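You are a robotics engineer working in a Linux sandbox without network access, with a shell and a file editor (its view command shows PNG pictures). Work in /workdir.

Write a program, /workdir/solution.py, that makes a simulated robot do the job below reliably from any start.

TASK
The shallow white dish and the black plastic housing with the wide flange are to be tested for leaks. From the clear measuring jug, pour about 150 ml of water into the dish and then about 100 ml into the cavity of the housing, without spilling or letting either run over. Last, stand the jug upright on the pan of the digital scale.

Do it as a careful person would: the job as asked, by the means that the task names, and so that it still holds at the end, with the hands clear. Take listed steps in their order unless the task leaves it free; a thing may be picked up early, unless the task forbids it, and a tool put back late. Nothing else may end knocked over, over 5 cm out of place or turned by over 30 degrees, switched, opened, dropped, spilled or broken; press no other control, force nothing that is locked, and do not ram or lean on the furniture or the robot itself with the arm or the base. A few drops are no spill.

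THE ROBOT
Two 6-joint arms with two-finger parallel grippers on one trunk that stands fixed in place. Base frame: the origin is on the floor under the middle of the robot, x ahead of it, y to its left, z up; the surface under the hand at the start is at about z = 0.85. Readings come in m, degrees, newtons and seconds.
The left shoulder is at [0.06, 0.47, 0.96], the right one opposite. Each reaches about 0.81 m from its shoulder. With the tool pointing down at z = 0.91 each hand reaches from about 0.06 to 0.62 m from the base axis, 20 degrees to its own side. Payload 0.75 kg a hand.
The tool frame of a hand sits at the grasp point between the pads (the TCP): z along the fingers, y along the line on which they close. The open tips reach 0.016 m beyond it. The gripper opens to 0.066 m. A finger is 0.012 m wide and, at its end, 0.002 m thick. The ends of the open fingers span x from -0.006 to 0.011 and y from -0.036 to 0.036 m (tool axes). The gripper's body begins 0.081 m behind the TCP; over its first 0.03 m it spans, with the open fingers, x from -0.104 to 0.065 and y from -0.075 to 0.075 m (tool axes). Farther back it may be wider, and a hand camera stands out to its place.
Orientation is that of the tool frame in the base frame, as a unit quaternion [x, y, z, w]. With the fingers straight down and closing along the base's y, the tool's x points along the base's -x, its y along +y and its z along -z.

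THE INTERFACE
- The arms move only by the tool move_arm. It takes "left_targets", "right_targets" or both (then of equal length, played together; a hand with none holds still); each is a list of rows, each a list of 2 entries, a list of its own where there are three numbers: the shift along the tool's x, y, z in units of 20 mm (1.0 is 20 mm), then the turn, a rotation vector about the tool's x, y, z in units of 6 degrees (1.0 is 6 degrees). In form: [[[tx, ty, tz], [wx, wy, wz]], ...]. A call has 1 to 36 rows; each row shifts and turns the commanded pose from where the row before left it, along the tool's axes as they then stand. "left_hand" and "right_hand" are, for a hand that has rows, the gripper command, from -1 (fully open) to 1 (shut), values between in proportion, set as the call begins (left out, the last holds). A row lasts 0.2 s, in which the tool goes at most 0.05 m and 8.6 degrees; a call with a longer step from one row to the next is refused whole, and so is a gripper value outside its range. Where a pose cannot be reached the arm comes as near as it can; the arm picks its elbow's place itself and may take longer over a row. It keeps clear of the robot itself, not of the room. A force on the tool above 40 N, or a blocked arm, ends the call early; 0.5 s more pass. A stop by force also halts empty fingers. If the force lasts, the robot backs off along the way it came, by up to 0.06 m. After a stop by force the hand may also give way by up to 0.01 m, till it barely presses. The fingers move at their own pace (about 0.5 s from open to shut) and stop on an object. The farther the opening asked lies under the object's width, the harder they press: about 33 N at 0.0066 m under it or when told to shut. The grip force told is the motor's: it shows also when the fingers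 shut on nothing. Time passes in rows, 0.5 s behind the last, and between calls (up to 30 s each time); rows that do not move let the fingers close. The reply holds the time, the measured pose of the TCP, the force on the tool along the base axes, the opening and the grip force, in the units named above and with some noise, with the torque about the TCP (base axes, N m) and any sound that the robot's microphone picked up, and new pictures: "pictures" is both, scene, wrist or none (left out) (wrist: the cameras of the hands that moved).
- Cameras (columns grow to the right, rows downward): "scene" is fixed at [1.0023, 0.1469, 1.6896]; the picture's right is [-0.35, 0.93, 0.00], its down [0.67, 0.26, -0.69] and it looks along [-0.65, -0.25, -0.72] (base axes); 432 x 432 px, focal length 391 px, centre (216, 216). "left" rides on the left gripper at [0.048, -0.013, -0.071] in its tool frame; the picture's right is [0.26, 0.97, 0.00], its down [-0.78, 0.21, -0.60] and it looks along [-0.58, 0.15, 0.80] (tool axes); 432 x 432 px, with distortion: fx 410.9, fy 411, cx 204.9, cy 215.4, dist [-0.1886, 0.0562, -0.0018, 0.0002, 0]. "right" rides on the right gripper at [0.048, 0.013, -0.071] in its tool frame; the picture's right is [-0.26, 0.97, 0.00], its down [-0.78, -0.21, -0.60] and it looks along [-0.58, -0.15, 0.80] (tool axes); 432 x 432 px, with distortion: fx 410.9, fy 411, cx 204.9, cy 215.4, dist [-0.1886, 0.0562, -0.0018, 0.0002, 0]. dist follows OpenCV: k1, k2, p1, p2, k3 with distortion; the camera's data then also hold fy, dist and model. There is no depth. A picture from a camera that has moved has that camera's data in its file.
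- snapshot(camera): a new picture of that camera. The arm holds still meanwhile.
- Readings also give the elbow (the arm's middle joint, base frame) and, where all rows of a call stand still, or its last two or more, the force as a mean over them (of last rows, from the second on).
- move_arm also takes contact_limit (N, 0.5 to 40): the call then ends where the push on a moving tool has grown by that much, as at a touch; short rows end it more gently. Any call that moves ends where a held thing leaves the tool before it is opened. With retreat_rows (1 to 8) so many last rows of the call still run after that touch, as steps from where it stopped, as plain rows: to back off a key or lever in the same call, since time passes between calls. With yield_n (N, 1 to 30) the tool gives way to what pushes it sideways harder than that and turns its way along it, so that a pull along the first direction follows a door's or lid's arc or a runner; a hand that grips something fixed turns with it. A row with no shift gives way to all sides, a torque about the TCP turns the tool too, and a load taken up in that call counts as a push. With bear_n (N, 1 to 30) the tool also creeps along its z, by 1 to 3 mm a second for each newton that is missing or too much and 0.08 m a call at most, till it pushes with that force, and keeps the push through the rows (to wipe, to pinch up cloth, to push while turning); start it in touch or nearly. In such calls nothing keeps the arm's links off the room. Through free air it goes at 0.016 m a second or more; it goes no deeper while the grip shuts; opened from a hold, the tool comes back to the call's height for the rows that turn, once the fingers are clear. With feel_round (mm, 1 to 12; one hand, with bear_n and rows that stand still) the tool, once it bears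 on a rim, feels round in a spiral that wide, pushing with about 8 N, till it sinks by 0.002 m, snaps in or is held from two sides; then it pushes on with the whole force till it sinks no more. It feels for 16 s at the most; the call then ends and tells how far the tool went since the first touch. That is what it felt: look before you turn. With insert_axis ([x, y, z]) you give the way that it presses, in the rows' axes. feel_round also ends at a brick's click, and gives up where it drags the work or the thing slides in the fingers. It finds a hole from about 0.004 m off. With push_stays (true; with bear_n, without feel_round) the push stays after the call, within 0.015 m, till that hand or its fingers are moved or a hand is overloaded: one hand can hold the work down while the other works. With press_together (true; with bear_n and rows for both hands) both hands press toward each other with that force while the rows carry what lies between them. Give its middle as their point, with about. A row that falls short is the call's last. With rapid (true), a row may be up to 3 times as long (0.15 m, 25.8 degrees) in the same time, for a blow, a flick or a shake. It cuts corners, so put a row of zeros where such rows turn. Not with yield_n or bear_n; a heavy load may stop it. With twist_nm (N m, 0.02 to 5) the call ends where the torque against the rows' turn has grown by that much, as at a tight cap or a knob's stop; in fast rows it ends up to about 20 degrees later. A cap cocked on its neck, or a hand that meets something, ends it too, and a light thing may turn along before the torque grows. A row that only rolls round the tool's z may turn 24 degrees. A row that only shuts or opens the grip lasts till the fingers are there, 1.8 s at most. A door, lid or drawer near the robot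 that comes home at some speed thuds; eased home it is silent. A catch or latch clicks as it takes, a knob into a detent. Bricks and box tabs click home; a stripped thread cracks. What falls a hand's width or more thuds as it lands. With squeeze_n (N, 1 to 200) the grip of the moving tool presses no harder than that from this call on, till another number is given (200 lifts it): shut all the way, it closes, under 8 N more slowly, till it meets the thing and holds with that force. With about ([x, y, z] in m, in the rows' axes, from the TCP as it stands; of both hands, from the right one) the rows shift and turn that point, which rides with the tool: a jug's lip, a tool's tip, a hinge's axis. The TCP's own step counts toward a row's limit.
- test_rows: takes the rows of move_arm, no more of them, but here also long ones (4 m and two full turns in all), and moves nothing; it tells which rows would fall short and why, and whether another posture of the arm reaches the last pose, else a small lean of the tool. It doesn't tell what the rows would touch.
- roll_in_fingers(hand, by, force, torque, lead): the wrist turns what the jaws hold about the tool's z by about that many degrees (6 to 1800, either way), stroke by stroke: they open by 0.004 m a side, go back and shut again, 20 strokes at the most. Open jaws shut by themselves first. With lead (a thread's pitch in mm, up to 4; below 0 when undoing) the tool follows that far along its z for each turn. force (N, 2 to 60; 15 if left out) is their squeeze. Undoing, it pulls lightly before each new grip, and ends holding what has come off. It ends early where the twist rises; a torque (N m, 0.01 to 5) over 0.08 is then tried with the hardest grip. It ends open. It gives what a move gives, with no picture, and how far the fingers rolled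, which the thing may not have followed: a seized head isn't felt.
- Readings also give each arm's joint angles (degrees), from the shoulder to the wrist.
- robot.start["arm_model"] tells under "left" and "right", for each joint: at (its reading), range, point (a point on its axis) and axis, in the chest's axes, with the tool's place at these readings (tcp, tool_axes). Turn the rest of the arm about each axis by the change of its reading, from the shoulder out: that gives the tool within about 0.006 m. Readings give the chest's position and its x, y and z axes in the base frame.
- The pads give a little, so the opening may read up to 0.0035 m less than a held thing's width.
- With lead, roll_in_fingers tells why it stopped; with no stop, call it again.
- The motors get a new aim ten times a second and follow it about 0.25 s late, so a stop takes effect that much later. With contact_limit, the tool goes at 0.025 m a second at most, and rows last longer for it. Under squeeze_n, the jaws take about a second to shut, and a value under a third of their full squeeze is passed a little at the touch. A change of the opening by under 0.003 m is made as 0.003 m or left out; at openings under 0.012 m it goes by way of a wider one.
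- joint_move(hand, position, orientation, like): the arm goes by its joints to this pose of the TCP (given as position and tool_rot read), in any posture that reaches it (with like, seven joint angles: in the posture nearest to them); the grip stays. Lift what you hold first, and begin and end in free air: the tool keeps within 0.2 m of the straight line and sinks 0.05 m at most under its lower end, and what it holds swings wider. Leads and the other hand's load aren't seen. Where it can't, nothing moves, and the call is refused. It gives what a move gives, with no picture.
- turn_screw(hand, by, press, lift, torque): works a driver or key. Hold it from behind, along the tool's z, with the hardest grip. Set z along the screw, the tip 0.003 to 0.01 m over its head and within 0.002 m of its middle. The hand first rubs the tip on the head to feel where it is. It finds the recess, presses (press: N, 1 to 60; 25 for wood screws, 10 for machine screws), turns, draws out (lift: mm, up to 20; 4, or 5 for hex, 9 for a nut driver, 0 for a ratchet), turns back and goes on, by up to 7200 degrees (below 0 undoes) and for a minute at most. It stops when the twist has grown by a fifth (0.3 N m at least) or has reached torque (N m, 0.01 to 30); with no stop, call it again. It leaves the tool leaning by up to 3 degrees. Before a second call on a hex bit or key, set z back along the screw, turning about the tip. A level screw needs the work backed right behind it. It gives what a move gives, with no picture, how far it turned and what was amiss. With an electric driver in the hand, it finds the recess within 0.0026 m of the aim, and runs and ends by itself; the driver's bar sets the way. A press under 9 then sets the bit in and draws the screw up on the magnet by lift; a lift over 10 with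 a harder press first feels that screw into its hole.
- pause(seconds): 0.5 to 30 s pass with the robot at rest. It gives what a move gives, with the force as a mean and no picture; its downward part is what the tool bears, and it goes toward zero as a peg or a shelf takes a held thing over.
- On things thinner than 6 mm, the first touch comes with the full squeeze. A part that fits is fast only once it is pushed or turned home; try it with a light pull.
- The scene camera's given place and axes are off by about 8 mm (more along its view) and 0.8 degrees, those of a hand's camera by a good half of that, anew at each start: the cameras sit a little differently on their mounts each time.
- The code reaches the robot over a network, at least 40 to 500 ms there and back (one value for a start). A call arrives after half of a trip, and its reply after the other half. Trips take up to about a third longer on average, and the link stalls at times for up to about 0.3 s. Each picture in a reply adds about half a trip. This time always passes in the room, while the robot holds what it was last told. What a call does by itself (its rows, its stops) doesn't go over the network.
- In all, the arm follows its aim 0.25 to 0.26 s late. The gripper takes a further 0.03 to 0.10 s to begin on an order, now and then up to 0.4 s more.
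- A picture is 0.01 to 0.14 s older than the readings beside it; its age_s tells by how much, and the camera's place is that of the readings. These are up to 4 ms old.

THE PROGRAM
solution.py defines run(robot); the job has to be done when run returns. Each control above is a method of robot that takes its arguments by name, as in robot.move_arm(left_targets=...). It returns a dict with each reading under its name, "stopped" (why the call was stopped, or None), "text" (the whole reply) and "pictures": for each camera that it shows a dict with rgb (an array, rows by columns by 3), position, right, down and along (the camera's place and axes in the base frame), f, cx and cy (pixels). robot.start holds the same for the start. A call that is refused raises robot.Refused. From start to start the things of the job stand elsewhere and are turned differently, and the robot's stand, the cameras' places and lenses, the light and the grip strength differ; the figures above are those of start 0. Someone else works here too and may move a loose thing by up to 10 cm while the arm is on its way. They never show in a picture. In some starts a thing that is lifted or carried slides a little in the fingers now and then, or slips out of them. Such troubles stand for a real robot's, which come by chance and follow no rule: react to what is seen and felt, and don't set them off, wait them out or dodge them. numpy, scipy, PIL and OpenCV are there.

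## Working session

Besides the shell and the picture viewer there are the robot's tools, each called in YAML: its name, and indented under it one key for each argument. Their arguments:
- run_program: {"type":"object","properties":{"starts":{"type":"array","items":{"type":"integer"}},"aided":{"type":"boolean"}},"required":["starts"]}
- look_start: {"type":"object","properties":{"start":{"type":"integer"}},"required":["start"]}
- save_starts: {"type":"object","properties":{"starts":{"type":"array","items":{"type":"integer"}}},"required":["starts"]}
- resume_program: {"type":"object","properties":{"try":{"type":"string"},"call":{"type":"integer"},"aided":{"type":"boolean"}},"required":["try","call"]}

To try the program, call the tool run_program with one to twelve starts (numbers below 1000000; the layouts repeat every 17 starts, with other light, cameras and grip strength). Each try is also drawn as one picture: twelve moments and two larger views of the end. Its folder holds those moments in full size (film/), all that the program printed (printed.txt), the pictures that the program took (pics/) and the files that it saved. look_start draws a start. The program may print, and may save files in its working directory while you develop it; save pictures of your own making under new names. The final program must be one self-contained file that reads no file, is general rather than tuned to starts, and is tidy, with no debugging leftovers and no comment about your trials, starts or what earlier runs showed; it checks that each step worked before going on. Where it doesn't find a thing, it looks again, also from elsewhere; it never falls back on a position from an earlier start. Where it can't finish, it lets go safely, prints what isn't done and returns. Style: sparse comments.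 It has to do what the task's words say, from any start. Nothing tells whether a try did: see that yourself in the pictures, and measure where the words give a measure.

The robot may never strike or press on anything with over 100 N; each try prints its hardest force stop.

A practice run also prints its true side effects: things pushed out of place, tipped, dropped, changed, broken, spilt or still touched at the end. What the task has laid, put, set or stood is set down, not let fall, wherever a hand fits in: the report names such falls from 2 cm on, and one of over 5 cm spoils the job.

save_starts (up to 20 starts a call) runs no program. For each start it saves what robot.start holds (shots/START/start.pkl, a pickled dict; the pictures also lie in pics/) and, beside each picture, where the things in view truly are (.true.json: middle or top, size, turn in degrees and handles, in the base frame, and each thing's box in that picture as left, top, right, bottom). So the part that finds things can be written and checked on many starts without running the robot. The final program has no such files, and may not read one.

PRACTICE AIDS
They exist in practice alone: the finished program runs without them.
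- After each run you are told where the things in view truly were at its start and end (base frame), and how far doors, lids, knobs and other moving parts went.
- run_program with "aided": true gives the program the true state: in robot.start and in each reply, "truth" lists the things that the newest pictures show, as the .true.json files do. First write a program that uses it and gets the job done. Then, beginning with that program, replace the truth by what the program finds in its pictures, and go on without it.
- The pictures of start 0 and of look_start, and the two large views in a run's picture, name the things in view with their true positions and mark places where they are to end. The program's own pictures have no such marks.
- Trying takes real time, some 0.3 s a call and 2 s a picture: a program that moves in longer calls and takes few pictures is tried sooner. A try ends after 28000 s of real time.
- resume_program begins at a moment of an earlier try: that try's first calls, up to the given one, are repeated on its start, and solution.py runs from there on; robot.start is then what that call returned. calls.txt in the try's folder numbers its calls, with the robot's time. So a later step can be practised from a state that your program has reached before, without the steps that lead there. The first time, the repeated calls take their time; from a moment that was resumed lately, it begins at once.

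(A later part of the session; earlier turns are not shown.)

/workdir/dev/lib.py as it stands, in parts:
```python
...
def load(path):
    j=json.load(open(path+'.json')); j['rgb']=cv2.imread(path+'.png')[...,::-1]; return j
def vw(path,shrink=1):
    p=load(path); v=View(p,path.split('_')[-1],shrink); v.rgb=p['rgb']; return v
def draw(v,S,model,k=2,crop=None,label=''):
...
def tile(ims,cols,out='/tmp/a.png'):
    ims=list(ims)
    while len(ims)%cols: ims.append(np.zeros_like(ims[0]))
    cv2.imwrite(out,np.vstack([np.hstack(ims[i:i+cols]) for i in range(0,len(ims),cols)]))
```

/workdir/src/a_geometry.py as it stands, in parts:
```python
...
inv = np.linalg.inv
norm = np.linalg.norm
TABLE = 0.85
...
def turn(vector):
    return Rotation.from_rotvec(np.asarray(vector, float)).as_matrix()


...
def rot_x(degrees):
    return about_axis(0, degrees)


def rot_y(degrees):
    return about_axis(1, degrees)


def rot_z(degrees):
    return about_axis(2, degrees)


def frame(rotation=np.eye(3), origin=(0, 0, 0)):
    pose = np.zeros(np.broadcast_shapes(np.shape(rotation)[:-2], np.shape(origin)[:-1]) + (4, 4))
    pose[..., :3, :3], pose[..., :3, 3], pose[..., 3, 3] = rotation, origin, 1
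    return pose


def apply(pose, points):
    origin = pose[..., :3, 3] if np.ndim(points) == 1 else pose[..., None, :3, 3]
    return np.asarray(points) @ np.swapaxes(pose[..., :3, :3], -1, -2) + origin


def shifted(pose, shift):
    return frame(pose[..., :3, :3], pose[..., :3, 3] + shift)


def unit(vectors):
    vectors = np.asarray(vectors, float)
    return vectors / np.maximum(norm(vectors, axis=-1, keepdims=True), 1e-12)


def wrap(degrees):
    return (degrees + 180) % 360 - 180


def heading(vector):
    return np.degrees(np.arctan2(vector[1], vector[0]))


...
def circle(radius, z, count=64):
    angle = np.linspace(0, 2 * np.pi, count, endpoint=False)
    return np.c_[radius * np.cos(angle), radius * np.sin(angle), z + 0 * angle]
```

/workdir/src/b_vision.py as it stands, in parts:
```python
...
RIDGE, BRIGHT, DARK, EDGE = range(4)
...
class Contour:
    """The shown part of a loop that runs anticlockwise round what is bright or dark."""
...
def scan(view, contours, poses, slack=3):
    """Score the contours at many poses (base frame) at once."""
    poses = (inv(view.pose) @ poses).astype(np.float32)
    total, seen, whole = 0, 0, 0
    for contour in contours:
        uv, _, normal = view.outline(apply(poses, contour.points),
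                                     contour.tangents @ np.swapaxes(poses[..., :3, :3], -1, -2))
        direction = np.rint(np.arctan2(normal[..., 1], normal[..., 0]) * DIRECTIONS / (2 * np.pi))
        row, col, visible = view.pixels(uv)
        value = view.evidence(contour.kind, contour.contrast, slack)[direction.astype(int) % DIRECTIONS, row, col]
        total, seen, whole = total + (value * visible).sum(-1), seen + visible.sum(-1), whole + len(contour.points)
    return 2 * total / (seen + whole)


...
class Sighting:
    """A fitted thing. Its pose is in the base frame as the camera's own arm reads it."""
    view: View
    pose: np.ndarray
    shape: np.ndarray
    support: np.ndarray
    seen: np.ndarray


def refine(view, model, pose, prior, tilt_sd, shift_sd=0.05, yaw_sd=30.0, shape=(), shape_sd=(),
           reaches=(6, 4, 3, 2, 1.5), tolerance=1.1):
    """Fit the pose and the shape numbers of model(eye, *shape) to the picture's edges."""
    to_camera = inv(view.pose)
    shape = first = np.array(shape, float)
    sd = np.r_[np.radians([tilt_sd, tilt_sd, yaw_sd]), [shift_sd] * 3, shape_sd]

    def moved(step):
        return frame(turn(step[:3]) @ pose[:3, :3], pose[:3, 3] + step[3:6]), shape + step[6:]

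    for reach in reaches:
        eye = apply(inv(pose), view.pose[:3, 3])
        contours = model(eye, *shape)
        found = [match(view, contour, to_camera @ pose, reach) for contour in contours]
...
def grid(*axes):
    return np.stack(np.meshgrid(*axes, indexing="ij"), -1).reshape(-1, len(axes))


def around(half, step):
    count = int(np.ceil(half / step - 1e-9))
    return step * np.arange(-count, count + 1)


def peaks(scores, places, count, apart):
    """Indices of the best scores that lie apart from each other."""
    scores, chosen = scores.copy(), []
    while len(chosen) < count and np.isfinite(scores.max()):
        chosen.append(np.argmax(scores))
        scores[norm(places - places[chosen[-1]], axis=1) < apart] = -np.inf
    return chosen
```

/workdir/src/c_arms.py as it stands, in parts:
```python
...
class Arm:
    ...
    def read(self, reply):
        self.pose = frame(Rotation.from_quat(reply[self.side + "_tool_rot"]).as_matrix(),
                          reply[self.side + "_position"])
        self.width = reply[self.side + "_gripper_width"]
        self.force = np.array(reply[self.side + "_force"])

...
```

View /tmp/a.png

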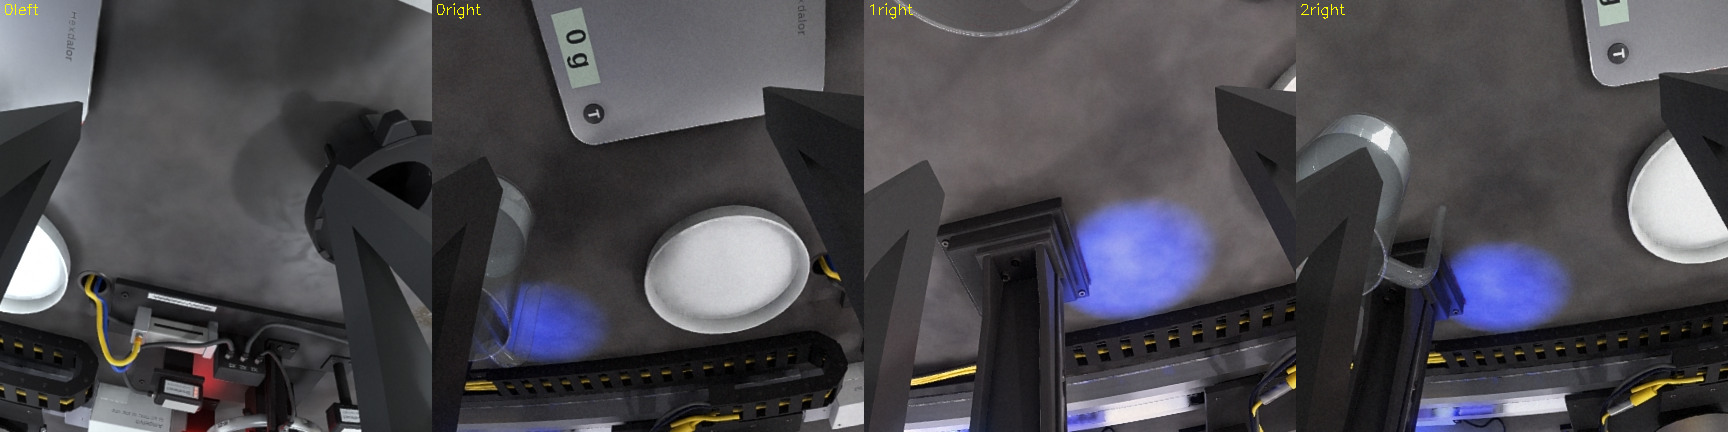

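```bash
cd /workdir && cat > src/b2_things.py <<'EOF'


# ---------------------------------------------------------------- things

RIM, LIP = np.array([0, 0, 0.144]), np.array([-0.071, 0, 0.144])
FLOOR, FLOOR_RADIUS, TAPER = 0.003, 0.0487, 0.068
PAN = np.array([0, 0.018, 0.018])
RING = circle(1.0, 0.0, 72)
SPOUT = 0.0116 * np.exp(-(np.arccos(-RING[:, 0]) / 0.3) ** 2)
RIM_LINE = RING * (0.059 + SPOUT)[:, None] + RIM


def ring(radius, z):
    return RING * radius + [0, 0, z]


def rectangle(x, y, z, corner, count):
    """A loop of evenly spaced points with half sides x and y."""
    arcs = circle(corner, z, 32)
    arcs[:, :2] += np.sign(circle(1, 0, 32) @ rot_z(-1))[:, :2] * [x - corner, y - corner]
    arcs = np.vstack([arcs, arcs[:1]])
    length = np.r_[0, np.cumsum(norm(np.diff(arcs, axis=0), axis=1))]
    at = (np.arange(count) + 0.5) / count * length[-1]
    return np.stack([np.interp(at, length, column) for column in arcs.T], 1)


def facing(eye):
    return RING[:, :2] @ unit(eye[:2])


def rim_contours(eye):
    return [Contour(RIM_LINE, RIDGE, 0.025)]


def water_contours(eye, level, slope_x=0.0, slope_y=0.0):
    z = level + (FLOOR_RADIUS + TAPER * (level - FLOOR)) * (RING[:, :2] @ [slope_x, slope_y])
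    edge = RING * (FLOOR_RADIUS + TAPER * (z - FLOOR))[:, None] + np.outer(z, [0, 0, 1])
    return [Contour(edge, BRIGHT, 0.025, facing(eye) < -0.3), Contour(edge, DARK, 0.025, facing(eye) > 0.5)]


def floor_contours(eye):
    edge = ring(FLOOR_RADIUS, FLOOR)
    return [Contour(edge, DARK, 0.02, facing(eye) < -0.55), Contour(edge, BRIGHT, 0.025, facing(eye) > 0.4)]


def jug_contours(eye, *water):
    return rim_contours(eye) + floor_contours(eye) + water_contours(eye, *water)


def dish_contours(eye):
    wall_shows = RING[:, :2] @ eye[:2] - 0.092 > 0.27 * (eye[2] - 0.022)
    return [Contour(np.where(wall_shows[:, None], ring(0.086, 0), ring(0.092, 0.022)), BRIGHT, 0.3)]


def housing_contours(eye):
    return [Contour(ring(0.037, 0.1), DARK, 0.12), Contour(ring(0.066, 0.1), BRIGHT, 0.06)]


def scale_contours(eye):
    return [Contour(rectangle(0.085, 0.11, 0.018, 0.015, 72), BRIGHT, 0.15),
            Contour(circle(0.009, 0.018, 16) + [0.055, -0.086, 0], DARK, 0.15)]


@dataclass
class Kind:
    """How a thing is looked for: a rough outline with its yaws, then its contours with theirs."""
    name: str
    outline: list
    rough_yaws: range
    contours: object
    yaws: range
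    radius: float
    top: float


JUG = Kind("jug", [Contour(circle(0.059, RIM[2], 24), RIDGE, 0.025)], range(1),
           rim_contours, range(0, 360, 10), 0.105, 0.146)
DISH = Kind("dish", [Contour(circle(0.091, 0.018, 24), BRIGHT, 0.3)], range(1),
            dish_contours, range(1), 0.094, 0.022)
HOUSING = Kind("housing", [Contour(circle(0.037, 0.1, 16), DARK, 0.12), Contour(circle(0.066, 0.1, 16), BRIGHT, 0.06)],
               range(1), housing_contours, range(1), 0.08, 0.1)
SCALE = Kind("scale", [Contour(rectangle(0.085, 0.11, 0.018, 0.015, 24), BRIGHT, 0.15)], range(0, 180, 10),
             scale_contours, range(0, 360, 5), 0.135, 0.02)


def volume_at(level):
    """Millilitres in the jug with the water that high on its axis."""
    radius = FLOOR_RADIUS + TAPER * (level - FLOOR)
    return 1e6 * np.pi * (radius ** 3 - FLOOR_RADIUS ** 3) / (3 * TAPER)


def search(view, kind, centre, half, count=3):
    """Fits of an upright thing within half of centre, best first."""
    fixed = view.camera == "scene"
    step = 4.5 * norm(centre + [0, 0, kind.top] - view.pose[:3, 3]) / view.focal[0]
    cells = grid(around(half[0], step), around(half[1], step), around(0 if fixed else 0.028, 1.5 * step),
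                 kind.rough_yaws)
    scores = scan(view, kind.outline, frame(rot_z(cells[:, 3]), centre + cells[:, :3]))
    found = []
    for index in peaks(scores, cells[:, :2], count, 0.02):
        place = centre + cells[index, :3]
        near = grid(around(step, step / 2), around(step, step / 2), around(0 if fixed else step, step), kind.yaws)
        poses = frame(rot_z(near[:, 3]), place + near[:, :3])
        pose = poses[np.argmax(scan(view, kind.contours(view.pose[:3, 3] - place), poses, 2))]
        found.append(refine(view, kind.contours, pose, pose, *((0.3, 0.002) if fixed else (2.5, 0.03))))
    return sorted(found, key=lambda fit: -fit.quality)


def fit_water(rim, slope_sd):
    """From a fitted rim, the whole jug with its level and the slope of the water in it."""
    view, eye = rim.view, apply(inv(rim.pose), rim.view.pose[:3, 3])
    leans = grid(around(3, 0.5), around(3, 0.5))
    poses = rim.pose @ frame(rot_x(leans[:, 0]) @ rot_y(leans[:, 1]), RIM) @ frame(origin=-RIM)
    levels = np.arange(FLOOR + 0.002, 0.085, 0.0015)
    floor = scan(view, floor_contours(eye), poses, 1) - 0.005 * np.sum(leans ** 2, 1)
    water = np.array([scan(view, water_contours(eye, level), poses, 1) for level in levels])
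    cells = grid(levels / 0.0015, around(3, 0.5) * 2, around(3, 0.5) * 2)
    fits = []
    for index in peaks((water + floor).ravel(), cells, 3, 2.5):
        level, lean = divmod(index, len(poses))
        fits.append(refine(view, jug_contours, poses[lean], rim.pose, 3.0, shape=(levels[level], 0, 0),
                           shape_sd=(0.01, slope_sd, slope_sd), reaches=(4, 3, 2, 2, 1.5, 1.5)))
    return max(fits, key=lambda fit: fit.support.sum())
EOF
python - <<'EOF'
import re
p='/workdir/src/b_vision.py'; s=open(p).read()
s=s.replace('''    """Score the contours at many poses (base frame) at once."""
''','''    """Score the contours at many poses (base frame) at once."""
    if len(poses) > 8000:
        return np.concatenate([scan(view, contours, poses[i:i + 8000], slack) for i in range(0, len(poses), 8000)])
''')
s=s.replace('''    seen: np.ndarray

''','''    seen: np.ndarray

    @property
    def quality(self):
        return np.mean(self.support) * np.sqrt(self.seen[0])

''')
s=s.replace("def refine(view, model, pose, prior, tilt_sd, shift_sd=0.05,","def refine(view, model, pose, prior, tilt_sd, height_sd=0.05,")
s=s.replace("[shift_sd] * 3, shape_sd]","0.05, 0.05, height_sd, shape_sd]")
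open(p,'w').write(s)
EOF
cat >> dev/lib.py <<'EOF'
NAMES={'jug':'measuring jug','dish':'weighing dish','housing':'plastic housing','scale':'digital scale'}
def truth_of(things,name):
    t=[x for x in things if x['name']==NAMES[name]]
    if not t: return None
    t=t[0]; R=rot_z(t['yaw']); c=np.array(t['centre'],float); c[2]=t['foot_top_z'][0]
    return frame(R,c+R@{'jug':[-0.015,0,0],'housing':[-0.0085,0,0]}.get(name,[0,0,0]))
def start_truth(n): return list({x['name']:x for c in ('left','right','scene') for x in json.load(open(f'/workdir/shots/{n}/pics/000_{c}.true.json'))['things']}.values())
EOF
cat > /tmp/s.py <<'EOF'
exec(open('/workdir/dev/lib.py').read())
for n in map(int,sys.argv[1:]):
    v=vw(f'/workdir/shots/{n}/pics/000_scene'); T=start_truth(n); out=f'{n:2d}'
    t=time.time()
    for K in (JUG,DISH,HOUSING,SCALE):
        F=search(v,K,np.array([0.485,-0.06,TABLE]),(0.215,0.56),4); tp=truth_of(T,K.name)
        e=lambda f:(f.pose[:2,3]-tp[:2,3])*1000
        good=[f for f in F if norm(e(f))<30]; bad=[f for f in F if norm(e(f))>=30]
        out+=f' | {K.name[0]} '+('%.2f (%3.0f %3.0f)'%(good[0].quality,*e(good[0])) if good else 'MISS          ')+(' y%4.0f'%wrap(heading(good[0].pose[:3,0])-heading(tp[:3,0])) if good and len(K.yaws)>1 else '')+' f%.2f'%(bad[0].quality if bad else 0)
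    print(out,'%.1fs'%(time.time()-t),flush=True)
EOF
python /tmp/s.py $(seq 0 19)
```

```text
 0 | j 0.69 ( 20  13) y-163 f0.38 | d 0.69 ( 14  12) f0.34 | h MISS           f0.60 | s 0.99 ( 17  10) y   1 f0.53 0.9s
 1 | j MISS           f0.41 | d 0.96 ( -3  10) f0.37 | h 0.42 ( 18  13) f0.27 | s 0.99 ( -3  11) y  -0 f0.49 0.7s
 2 | j MISS           f0.40 | d 0.78 (  3   7) f0.28 | h MISS           f0.58 | s 1.00 (  7   4) y  -0 f0.28 0.7s
 3 | j 0.52 ( -6  -1) y 147 f0.35 | d 0.83 ( -6  -7) f0.33 | h 0.60 ( 17  -6) f0.41 | s 0.94 ( -4  -2) y  -1 f0.21 0.8s
 4 | j MISS           f0.31 | d 0.81 (  8   3) f0.32 | h 0.49 ( 23  -1) f0.41 | s 1.00 ( 11   2) y   0 f0.56 0.7s
 5 | j 0.44 ( 23   8) y-134 f0.29 | d 0.97 ( 12  -1) f0.30 | h MISS           f0.62 | s 0.86 ( 18   2) y  -1 f0.40 0.9s
 6 | j MISS           f0.35 | d 0.53 ( -4  -3) f0.31 | h 0.67 (  4 -17) f0.47 | s 1.00 ( -9  -2) y  -0 f0.00 0.8s
 7 | j 0.46 ( 11  -6) y-114 f0.25 | d 0.68 ( 11  -9) f0.24 | h MISS           f0.45 | s 0.98 ( 10  -9) y  -0 f0.36 1.0s
 8 | j 0.30 (-17  12) y -54 f0.13 | d 0.88 (-16   6) f0.33 | h 0.71 ( -3 -10) f0.38 | s 0.96 (-14   5) y   0 f0.00 0.7s
 9 | j 0.39 (  7  11) y-158 f0.26 | d 0.93 ( -3   4) f0.29 | h 0.52 (  6 -21) f0.33 | s 0.88 (  3   2) y   0 f0.26 0.8s
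10 | j 0.54 (-28   2) y-175 f0.28 | d 0.71 (-28   6) f0.28 | h 0.47 (-12   7) f0.23 | s 1.00 (-29   5) y  -0 f0.28 0.8s
11 | j 0.75 (  3   8) y  -5 f0.29 | d 0.99 (  2   5) f0.28 | h 0.46 (  7  -1) f0.37 | s 0.90 (  3   5) y  -0 f0.43 0.9s
12 | j 0.66 ( -8  -7) y  12 f0.27 | d 0.64 (-11  -5) f0.25 | h 0.36 (  7 -17) f0.39 | s 0.91 ( -6  -8) y  -0 f0.27 0.9s
13 | j 0.62 (-22 -12) y  -1 f0.36 | d 0.56 (-14  -2) f0.28 | h MISS           f0.48 | s 0.88 (-21  -2) y  -1 f0.46 0.8s
14 | j 0.52 (  7   5) y-180 f0.47 | d 0.56 ( -0   3) f0.31 | h MISS           f0.58 | s 1.00 (  4   0) y   0 f0.51 0.8s
15 | j 0.83 ( 13  10) y  -0 f0.31 | d 0.74 ( 18  10) f0.30 | h MISS           f0.43 | s 0.95 ( 18  10) y  -1 f0.19 0.8s
16 | j 0.84 ( 12  -1) y  -3 f0.51 | d 0.83 (  8   4) f0.33 | h MISS           f0.57 | s 0.72 (  9  -3) y   1 f0.22 0.9s
17 | j 0.64 (-14 -15) y-178 f0.31 | d 0.86 (-15 -16) f0.27 | h MISS           f0.61 | s 0.99 (-15 -15) y  -1 f0.35 0.8s
18 | j 0.34 ( -2 -20) y 171 f0.25 | d 0.82 ( -0 -21) f0.27 | h 0.40 ( 25 -13) f0.38 | s 0.97 (  1 -21) y  -0 f0.24 0.9s
19 | j 0.31 ( -3  14) y -26 f0.28 | d 1.00 ( -7  11) f0.39 | h 0.70 ( 20   9) f0.43 | s 0.91 ( -5   9) y  -0 f0.52 0.8s
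```

```bash
cd /workdir && cat > /tmp/s2.py <<'EOF'
exec(open('/workdir/dev/lib.py').read())
ims=[]
for K,ns in ((HOUSING,(0,3,4,5,6,10,12,13)),(DISH,(0,6,13,14)),(JUG,(0,3,5,9,10,14))):
  for n in ns:
    v=vw(f'/workdir/shots/{n}/pics/000_scene'); T=start_truth(n); tp=truth_of(T,K.name)
    F=search(v,K,tp[:3,3],(0.05,0.05),2)
    im=draw(v,F[0],K.contours,3,290,f'{n}'); ims.append(im)
tile(ims,6)
EOF
python /tmp/s2.py
```

```text
(no output)
```

View /tmp/a.png

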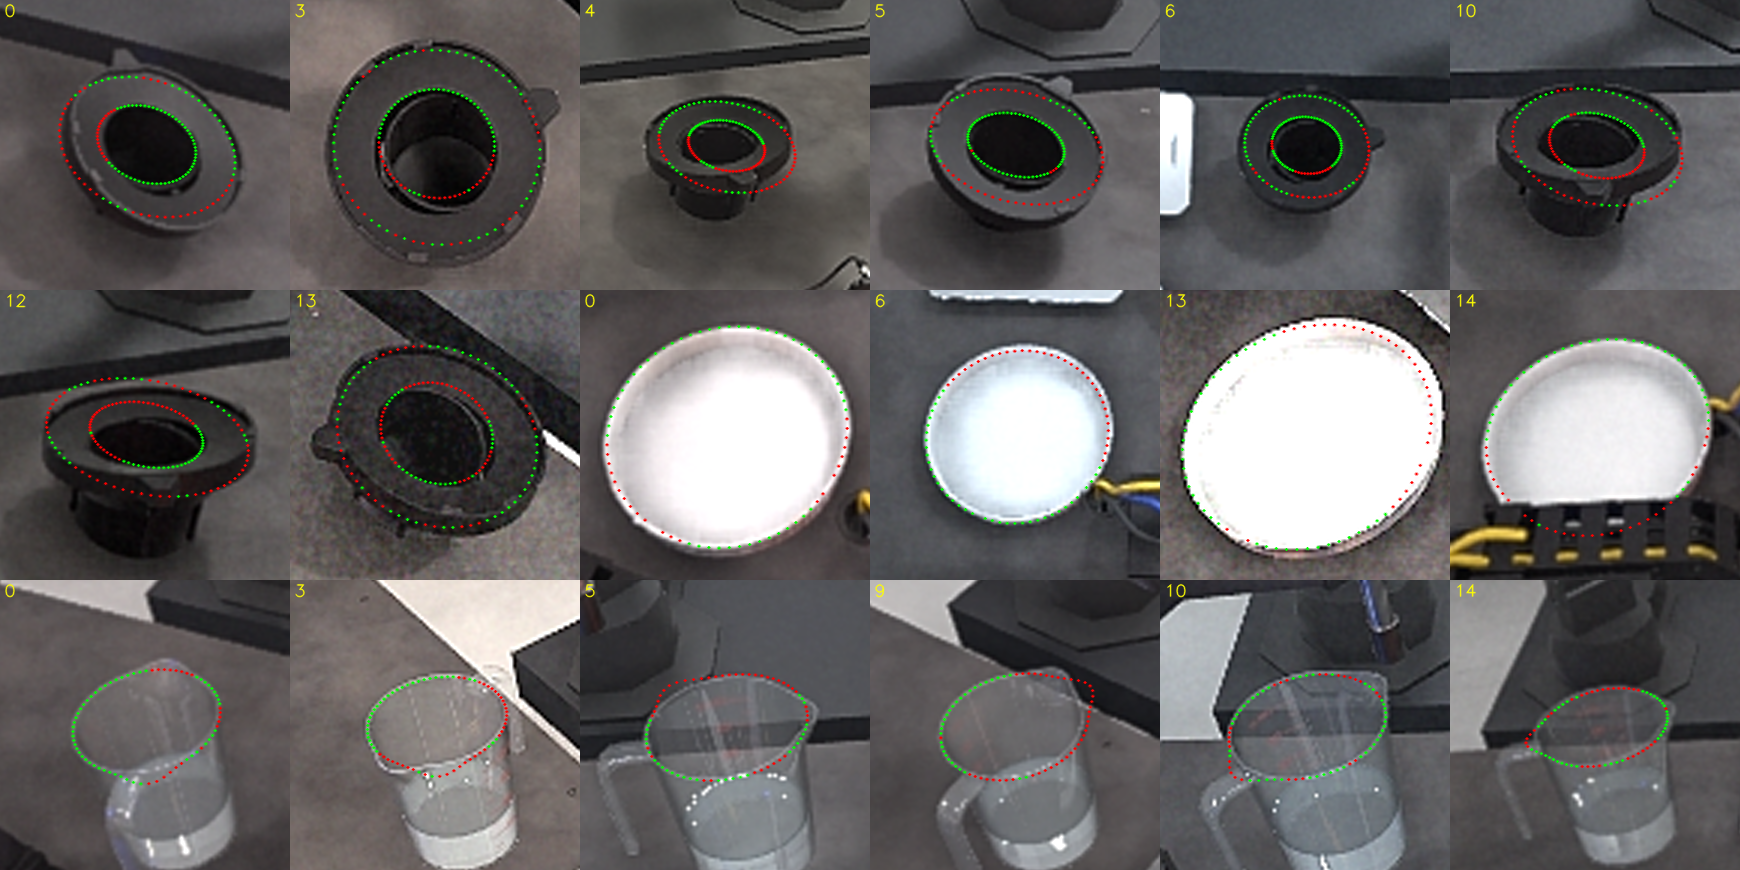

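```bash
cd /workdir && cat > /tmp/s3.py <<'EOF'
exec(open('/workdir/dev/lib.py').read())
ims=[]
def hm(eye,r1,r2,dx,dy): return [Contour(ring(r1,0)+[dx,dy,0],DARK,0.12),Contour(ring(r2,0),BRIGHT,0.06)]
for n,c in [(n,'scene') for n in (0,3,5,7,9,10,11,12,13,17,18,19)]+[(n,'left') for n in (3,7,11,12,18,19)]:
    v=vw(f'/workdir/shots/{n}/pics/000_{c}'); T=start_truth(n); t=[x for x in T if x['name']=='plastic housing'][0]
    tp=frame(rot_z(t['yaw']),[*t['centre'][:2],TABLE]); off=np.zeros(3)
    if c=='scene':
        sp=truth_of(T,'scale'); off=search(v,SCALE,sp[:3,3],(0.05,0.05),1)[0].pose[:3,3]-sp[:3,3]
    h=0.012 if c=='scene' else 0.04
    g=grid(around(h,0.004),around(h,0.004),around(h-0.012,0.008),around(15,3),around(15,3))
    P=shifted(tp@frame(rot_x(g[:,3])@rot_y(g[:,4]),[0.0085,0,0.09]),off+g[:,:3])
    p=P[np.argmax(scan(v,[Contour(circle(0.037,0,24),DARK,0.12),Contour(circle(0.066,0,24),BRIGHT,0.06)],P,2))]
    S=refine(v,hm,p,p,10,0.003 if c=='scene' else 0.03,0.01,shape=(0.037,0.066,0,0),shape_sd=(0.003,0.003 if c=='scene' else 1e-5,0.003,0.003),reaches=(4,3,2,2,1.5))
    rel=inv(shifted(tp,off))@S.pose
    print(n,c,'c',(rel[:3,3]*1000).round(1),'n',np.degrees(rel[:2,2]).round(1),'shape',(S.shape*1000).round(1),S.support.round(2))
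    ims.append(draw(v,S,hm,3 if c=='scene' else 1.5,290,f'{n}'))
tile(ims,6)
EOF
python /tmp/s3.py
```

```text
0 scene c [11.  -6.2 90.2] n [10.7  8.6] shape [38.7 67.   1.4 -2.1] [0.97 0.89]
3 scene c [12.8  2.9 90.1] n [10.9  7.7] shape [39.8 65.5  0.3  2.3] [0.99 0.67]
5 scene c [36.8 -5.5 90.2] n [4.2 9.1] shape [35.8 69.1 -3.   1.6] [0.85 0.73]
7 scene c [ 23.  -13.9  90. ] n [10.6 10.1] shape [38.4 64.9  3.9 -5.5] [0.99 0.93]
9 scene c [15.4  9.3 90. ] n [10.1 10.7] shape [38.4 65.  -1.2  0.3] [0.96 0.68]
10 scene c [-5.4  0.6 90.2] n [ 9.7 10.9] shape [38.7 65.9 -8.2 -0.8] [0.97 0.89]
11 scene c [ 0.3  5.6 90.1] n [10.   9.5] shape [38.8 65.5 -2.8  0.8] [0.97 0.81]
12 scene c [-5.9 -3.4 90.5] n [-0.5 17.4] shape [44.3 65.5  1.7 -0.9] [0.57 0.41]
13 scene c [ 11.3 -14.8  90.3] n [9.9 8.6] shape [40.2 67.6 -2.3 -3.1] [0.85 0.87]
17 scene c [ 20.6 -15.4  89.8] n [10.2  8.4] shape [34.9 64.7 -2.2 -4.3] [0.86 0.88]
18 scene c [-0.1 -9.  90.1] n [11.8  9.6] shape [38.5 65.1 -4.9 -4.8] [0.96 0.97]
19 scene c [12.7 -6.  90. ] n [12.6  3.4] shape [38.8 64.3 -0.3  0.5] [0.97 0.91]
3 left c [ 12.4 -18.   89.5] n [10.  11.1] shape [38.1 66.  -4.4 -6.3] [0.89 0.82]
7 left c [ 9.6 10.9 82. ] n [10.4  9. ] shape [ 38.5  66.  -10.7  -6.4] [0.96 0.82]
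11 left c [19.7 19.9 89.4] n [13.5  8.5] shape [38.  66.   0.9 -0.3] [0.93 0.6 ]
12 left c [12.6  5.7 79.4] n [12.1 13.4] shape [37.5 66.  -0.9  1.1] [0.76 0.61]
18 left c [ 8.8 12.8 79.6] n [11.2  8.2] shape [38.2 66.   0.   1.4] [0.97 0.75]
19 left c [ 11.7 -15.8  86.7] n [ 7.8 10.3] shape [38.1 66.  -4.3 -1.2] [0.84 0.67]
```

View /tmp/a.png

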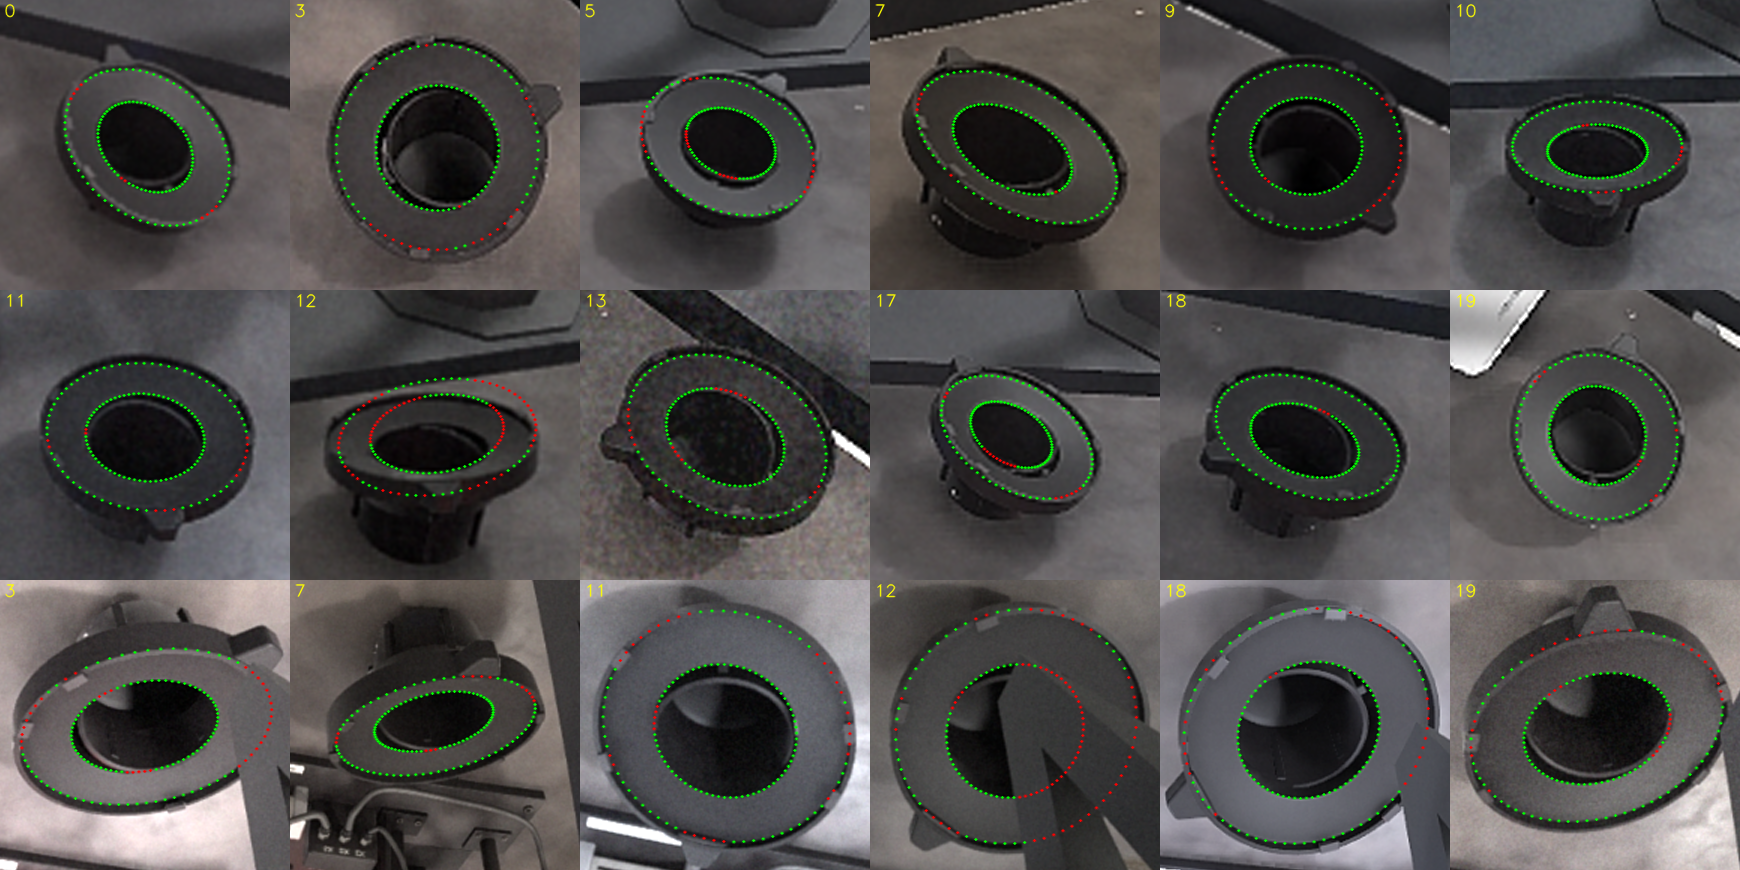

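```bash
cd /workdir && cat > /tmp/s3.py <<'EOF'
exec(open('/workdir/dev/lib.py').read())
ims=[]; A=[];B=[]
def hm(eye,r1,r2,dz): return [Contour(ring(r1,dz),DARK,0.12),Contour(ring(r2,0),BRIGHT,0.06)]
R0=turn(np.radians([-9.4,10.4,0]))
for n,c in [(n,'scene') for n in range(20) if n!=16]+[(n,'left') for n in (3,7,11,18,19)]:
    v=vw(f'/workdir/shots/{n}/pics/000_{c}'); T=start_truth(n); t=[x for x in T if x['name']=='plastic housing'][0]
    tp=frame(rot_z(t['yaw']),[*t['centre'][:2],TABLE]); off=np.zeros(3)
    if c=='scene':
        sp=truth_of(T,'scale'); off=search(v,SCALE,sp[:3,3],(0.05,0.05),1)[0].pose[:3,3]-sp[:3,3]
    h=0.016 if c=='scene' else 0.04
    g=grid(around(h,0.002 if c=='scene' else 0.004),around(h,0.002 if c=='scene' else 0.004),around(h-0.016,0.008))
    P=shifted(tp@frame(R0,[0.0085,0,0.08]),off+g[:,:3])
    p=P[np.argmax(scan(v,hm(0,0.0383,0.0655,-0.005),P,2))]
    S=refine(v,hm,p,p,3,0.001 if c=='scene' else 0.03,0.01,shape=(0.0383,0.0655,-0.005),shape_sd=(0.001,0.001 if c=='scene' else 1e-5,0.003),reaches=(4,3,2,2,1.5))
    rel=inv(shifted(tp,off))@S.pose
    print(n,c,'c',(rel[:3,3]*1000).round(1),'n',np.degrees(rel[:2,2]).round(1),'shape',(S.shape*1000).round(1),S.support.round(2))
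    if c=='scene':
        d=unit(apply(inv(tp),v.pose[:3,3])-rel[:3,3]); M=np.eye(3)-np.outer(d,d); A.append(M); B.append(M@rel[:3,3])
x=np.linalg.lstsq(np.vstack(A),np.concatenate(B),rcond=None)[0]; print(x,np.std(np.vstack(A)@x-np.concatenate(B)))
EOF
python /tmp/s3.py
```

```text
0 scene c [ 4.5 -0.7 80.1] n [11.4  7.5] shape [39.  66.7 -4. ] [0.96 0.84]
1 scene c [ 3.3 -1.8 80. ] n [10.9 10.1] shape [38.5 65.6 -4.7] [0.92 0.81]
2 scene c [10.2 -4.1 80. ] n [10.7  8.6] shape [38.6 65.9 -4.2] [1.   0.92]
3 scene c [11.  -0.1 80.2] n [11.  10.7] shape [40.3 66.3 -5.8] [0.99 0.63]
4 scene c [11.3 -2.6 80.1] n [10.5 10.7] shape [39.2 65.8 -5.7] [0.94 0.97]
5 scene c [26.6 -6.1 80. ] n [10.1  9.5] shape [38.4 65.4 -2.5] [1.   0.93]
6 scene c [ 8.1  5.1 80.1] n [10.8 12.4] shape [39.7 65.6 -1.5] [0.96 0.84]
7 scene c [12.  -5.  80.1] n [10.6 10. ] shape [39.4 66.  -5.5] [1.  0.9]
8 scene c [ 8.2  2.5 80. ] n [10.5 11.9] shape [39.4 65.5 -1.6] [0.99 0.91]
9 scene c [18.5  4.1 80. ] n [ 9.9 10.7] shape [38.9 65.7 -2.5] [0.96 0.68]
10 scene c [ 6.2 -2.5 80.1] n [ 9.9 10.7] shape [39.3 66.4 -6.8] [0.99 0.95]
11 scene c [ 6.6  2.9 80.1] n [9.4 9.7] shape [39.2 65.9 -3.8] [0.97 0.79]
12 scene c [ 1.9 -1.9 80.1] n [11.2  9.6] shape [38.5 65.8 -6.6] [1.   0.94]
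13 scene c [14.3 -9.6 80.3] n [8.8 8.1] shape [40.4 67.4 -4.9] [0.86 0.83]
14 scene c [13.3 -0.2 80.1] n [10.7 11.6] shape [38.7 65.9 -2.6] [0.94 0.88]
15 scene c [ 6.8 -5.8 80. ] n [10.6 10.7] shape [38.5 65.  -5.2] [1.   0.94]
17 scene c [14.5 -6.4 80.1] n [11.7  9.5] shape [39.4 65.7 -5.3] [1.   0.89]
18 scene c [ 5.2 -3.4 80.1] n [11.6  9.5] shape [39.2 65.7 -6.1] [0.97 0.95]
19 scene c [ 8.5 -5.2 80. ] n [11.8  7.5] shape [39.3 65.5 -1.4] [0.97 0.92]
3 left c [ 11.5 -19.8  91.9] n [10.2 11. ] shape [38.8 65.5 -5.6] [0.88 0.86]
7 left c [ 7.8  9.6 84.1] n [10.6  8.9] shape [39.6 65.5 -6.6] [0.96 0.85]
11 left c [17.5 20.1 89.6] n [11.7  8.4] shape [39.1 65.5 -5.8] [0.92 0.64]
18 left c [ 9.3 14.1 81.3] n [11.6  8.4] shape [38.3 65.5 -2.7] [0.97 0.72]
19 left c [ 11.8 -15.9  87.7] n [ 8.2 10.1] shape [38.9 65.5 -5.2] [0.84 0.74]
[ 0.0101 -0.0022  0.0759] 0.0028063826943775195
```

```bash
cd /workdir && cat > /tmp/s4.py <<'EOF'
exec(open('/workdir/dev/lib.py').read())
H=np.array([[0.066,0,0.126],[0.076,0,0.124],[0.086,0,0.119],[0.092,0,0.107],[0.094,0,0.09],[0.095,0,0.075],[0.097,0,0.06],[0.098,0,0.045]])
ims=[]
R='/workdir/runs/'
C=[(f'../shots/{n}/pics/000_scene',truth_of(start_truth(n),'jug')) for n in (5,7,10,12)]
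C+=[(f,frame(rot_z(y),c)) for f,c,y in [('007_start13/pics/004_right',(0.333,-0.325,.85),-100),('007_start13/pics/051_left',(0.11,0,.833),170),('007_start5/pics/003_right',(0.362,-0.303,.85),-81),('007_start5/pics/048_left',(0.10,0,.833),-6),('007_start9/pics/004_right',(0.372,-0.294,.85),6),
('003_start9/pics/002_right',(0.372,-0.294,.85),6),('002_start0/pics/007_right',(0.468,-0.373,.85),17),('002_start0/pics/012_right',(0.468,-0.373,.85),17)]]
for f,tp in C:
    v=vw(R+f); JUG.yaws=range(int(heading(tp[:3,0]))-10,int(heading(tp[:3,0]))+11,5)
    S=search(v,JUG,tp[:3,3],(0.05,0.05),2)[0]
    if v.camera!='scene': S=fit_water(S,0.002)
    else: S.pose[:3,:3]=tp[:3,:3]
    m=lambda eye,*a:(jug_contours(eye,*a) if a else rim_contours(eye))+[Contour(H,RIDGE,0.02)]
    print(f,wrap(heading(S.pose[:3,0])-heading(tp[:3,0])))
    ims.append(draw(v,S,m,4 if v.camera=='scene' else 1.6,440,f[-24:]))
tile(ims,4)
EOF
python /tmp/s4.py
```

```text
../shots/5/pics/000_scene 0.0
../shots/7/pics/000_scene 0.0
../shots/10/pics/000_scene 0.0
../shots/12/pics/000_scene 0.0
007_start13/pics/004_right 1.8137783816167143
007_start13/pics/051_left 3.994175617304535
007_start5/pics/003_right -3.916520165610308
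007_start5/pics/048_left 0.17888855331707987
007_start9/pics/004_right 1.797467301791329
003_start9/pics/002_right 1.0000109251244567
002_start0/pics/007_right -2.4816395503445676
002_start0/pics/012_right -3.3102008927561997
```

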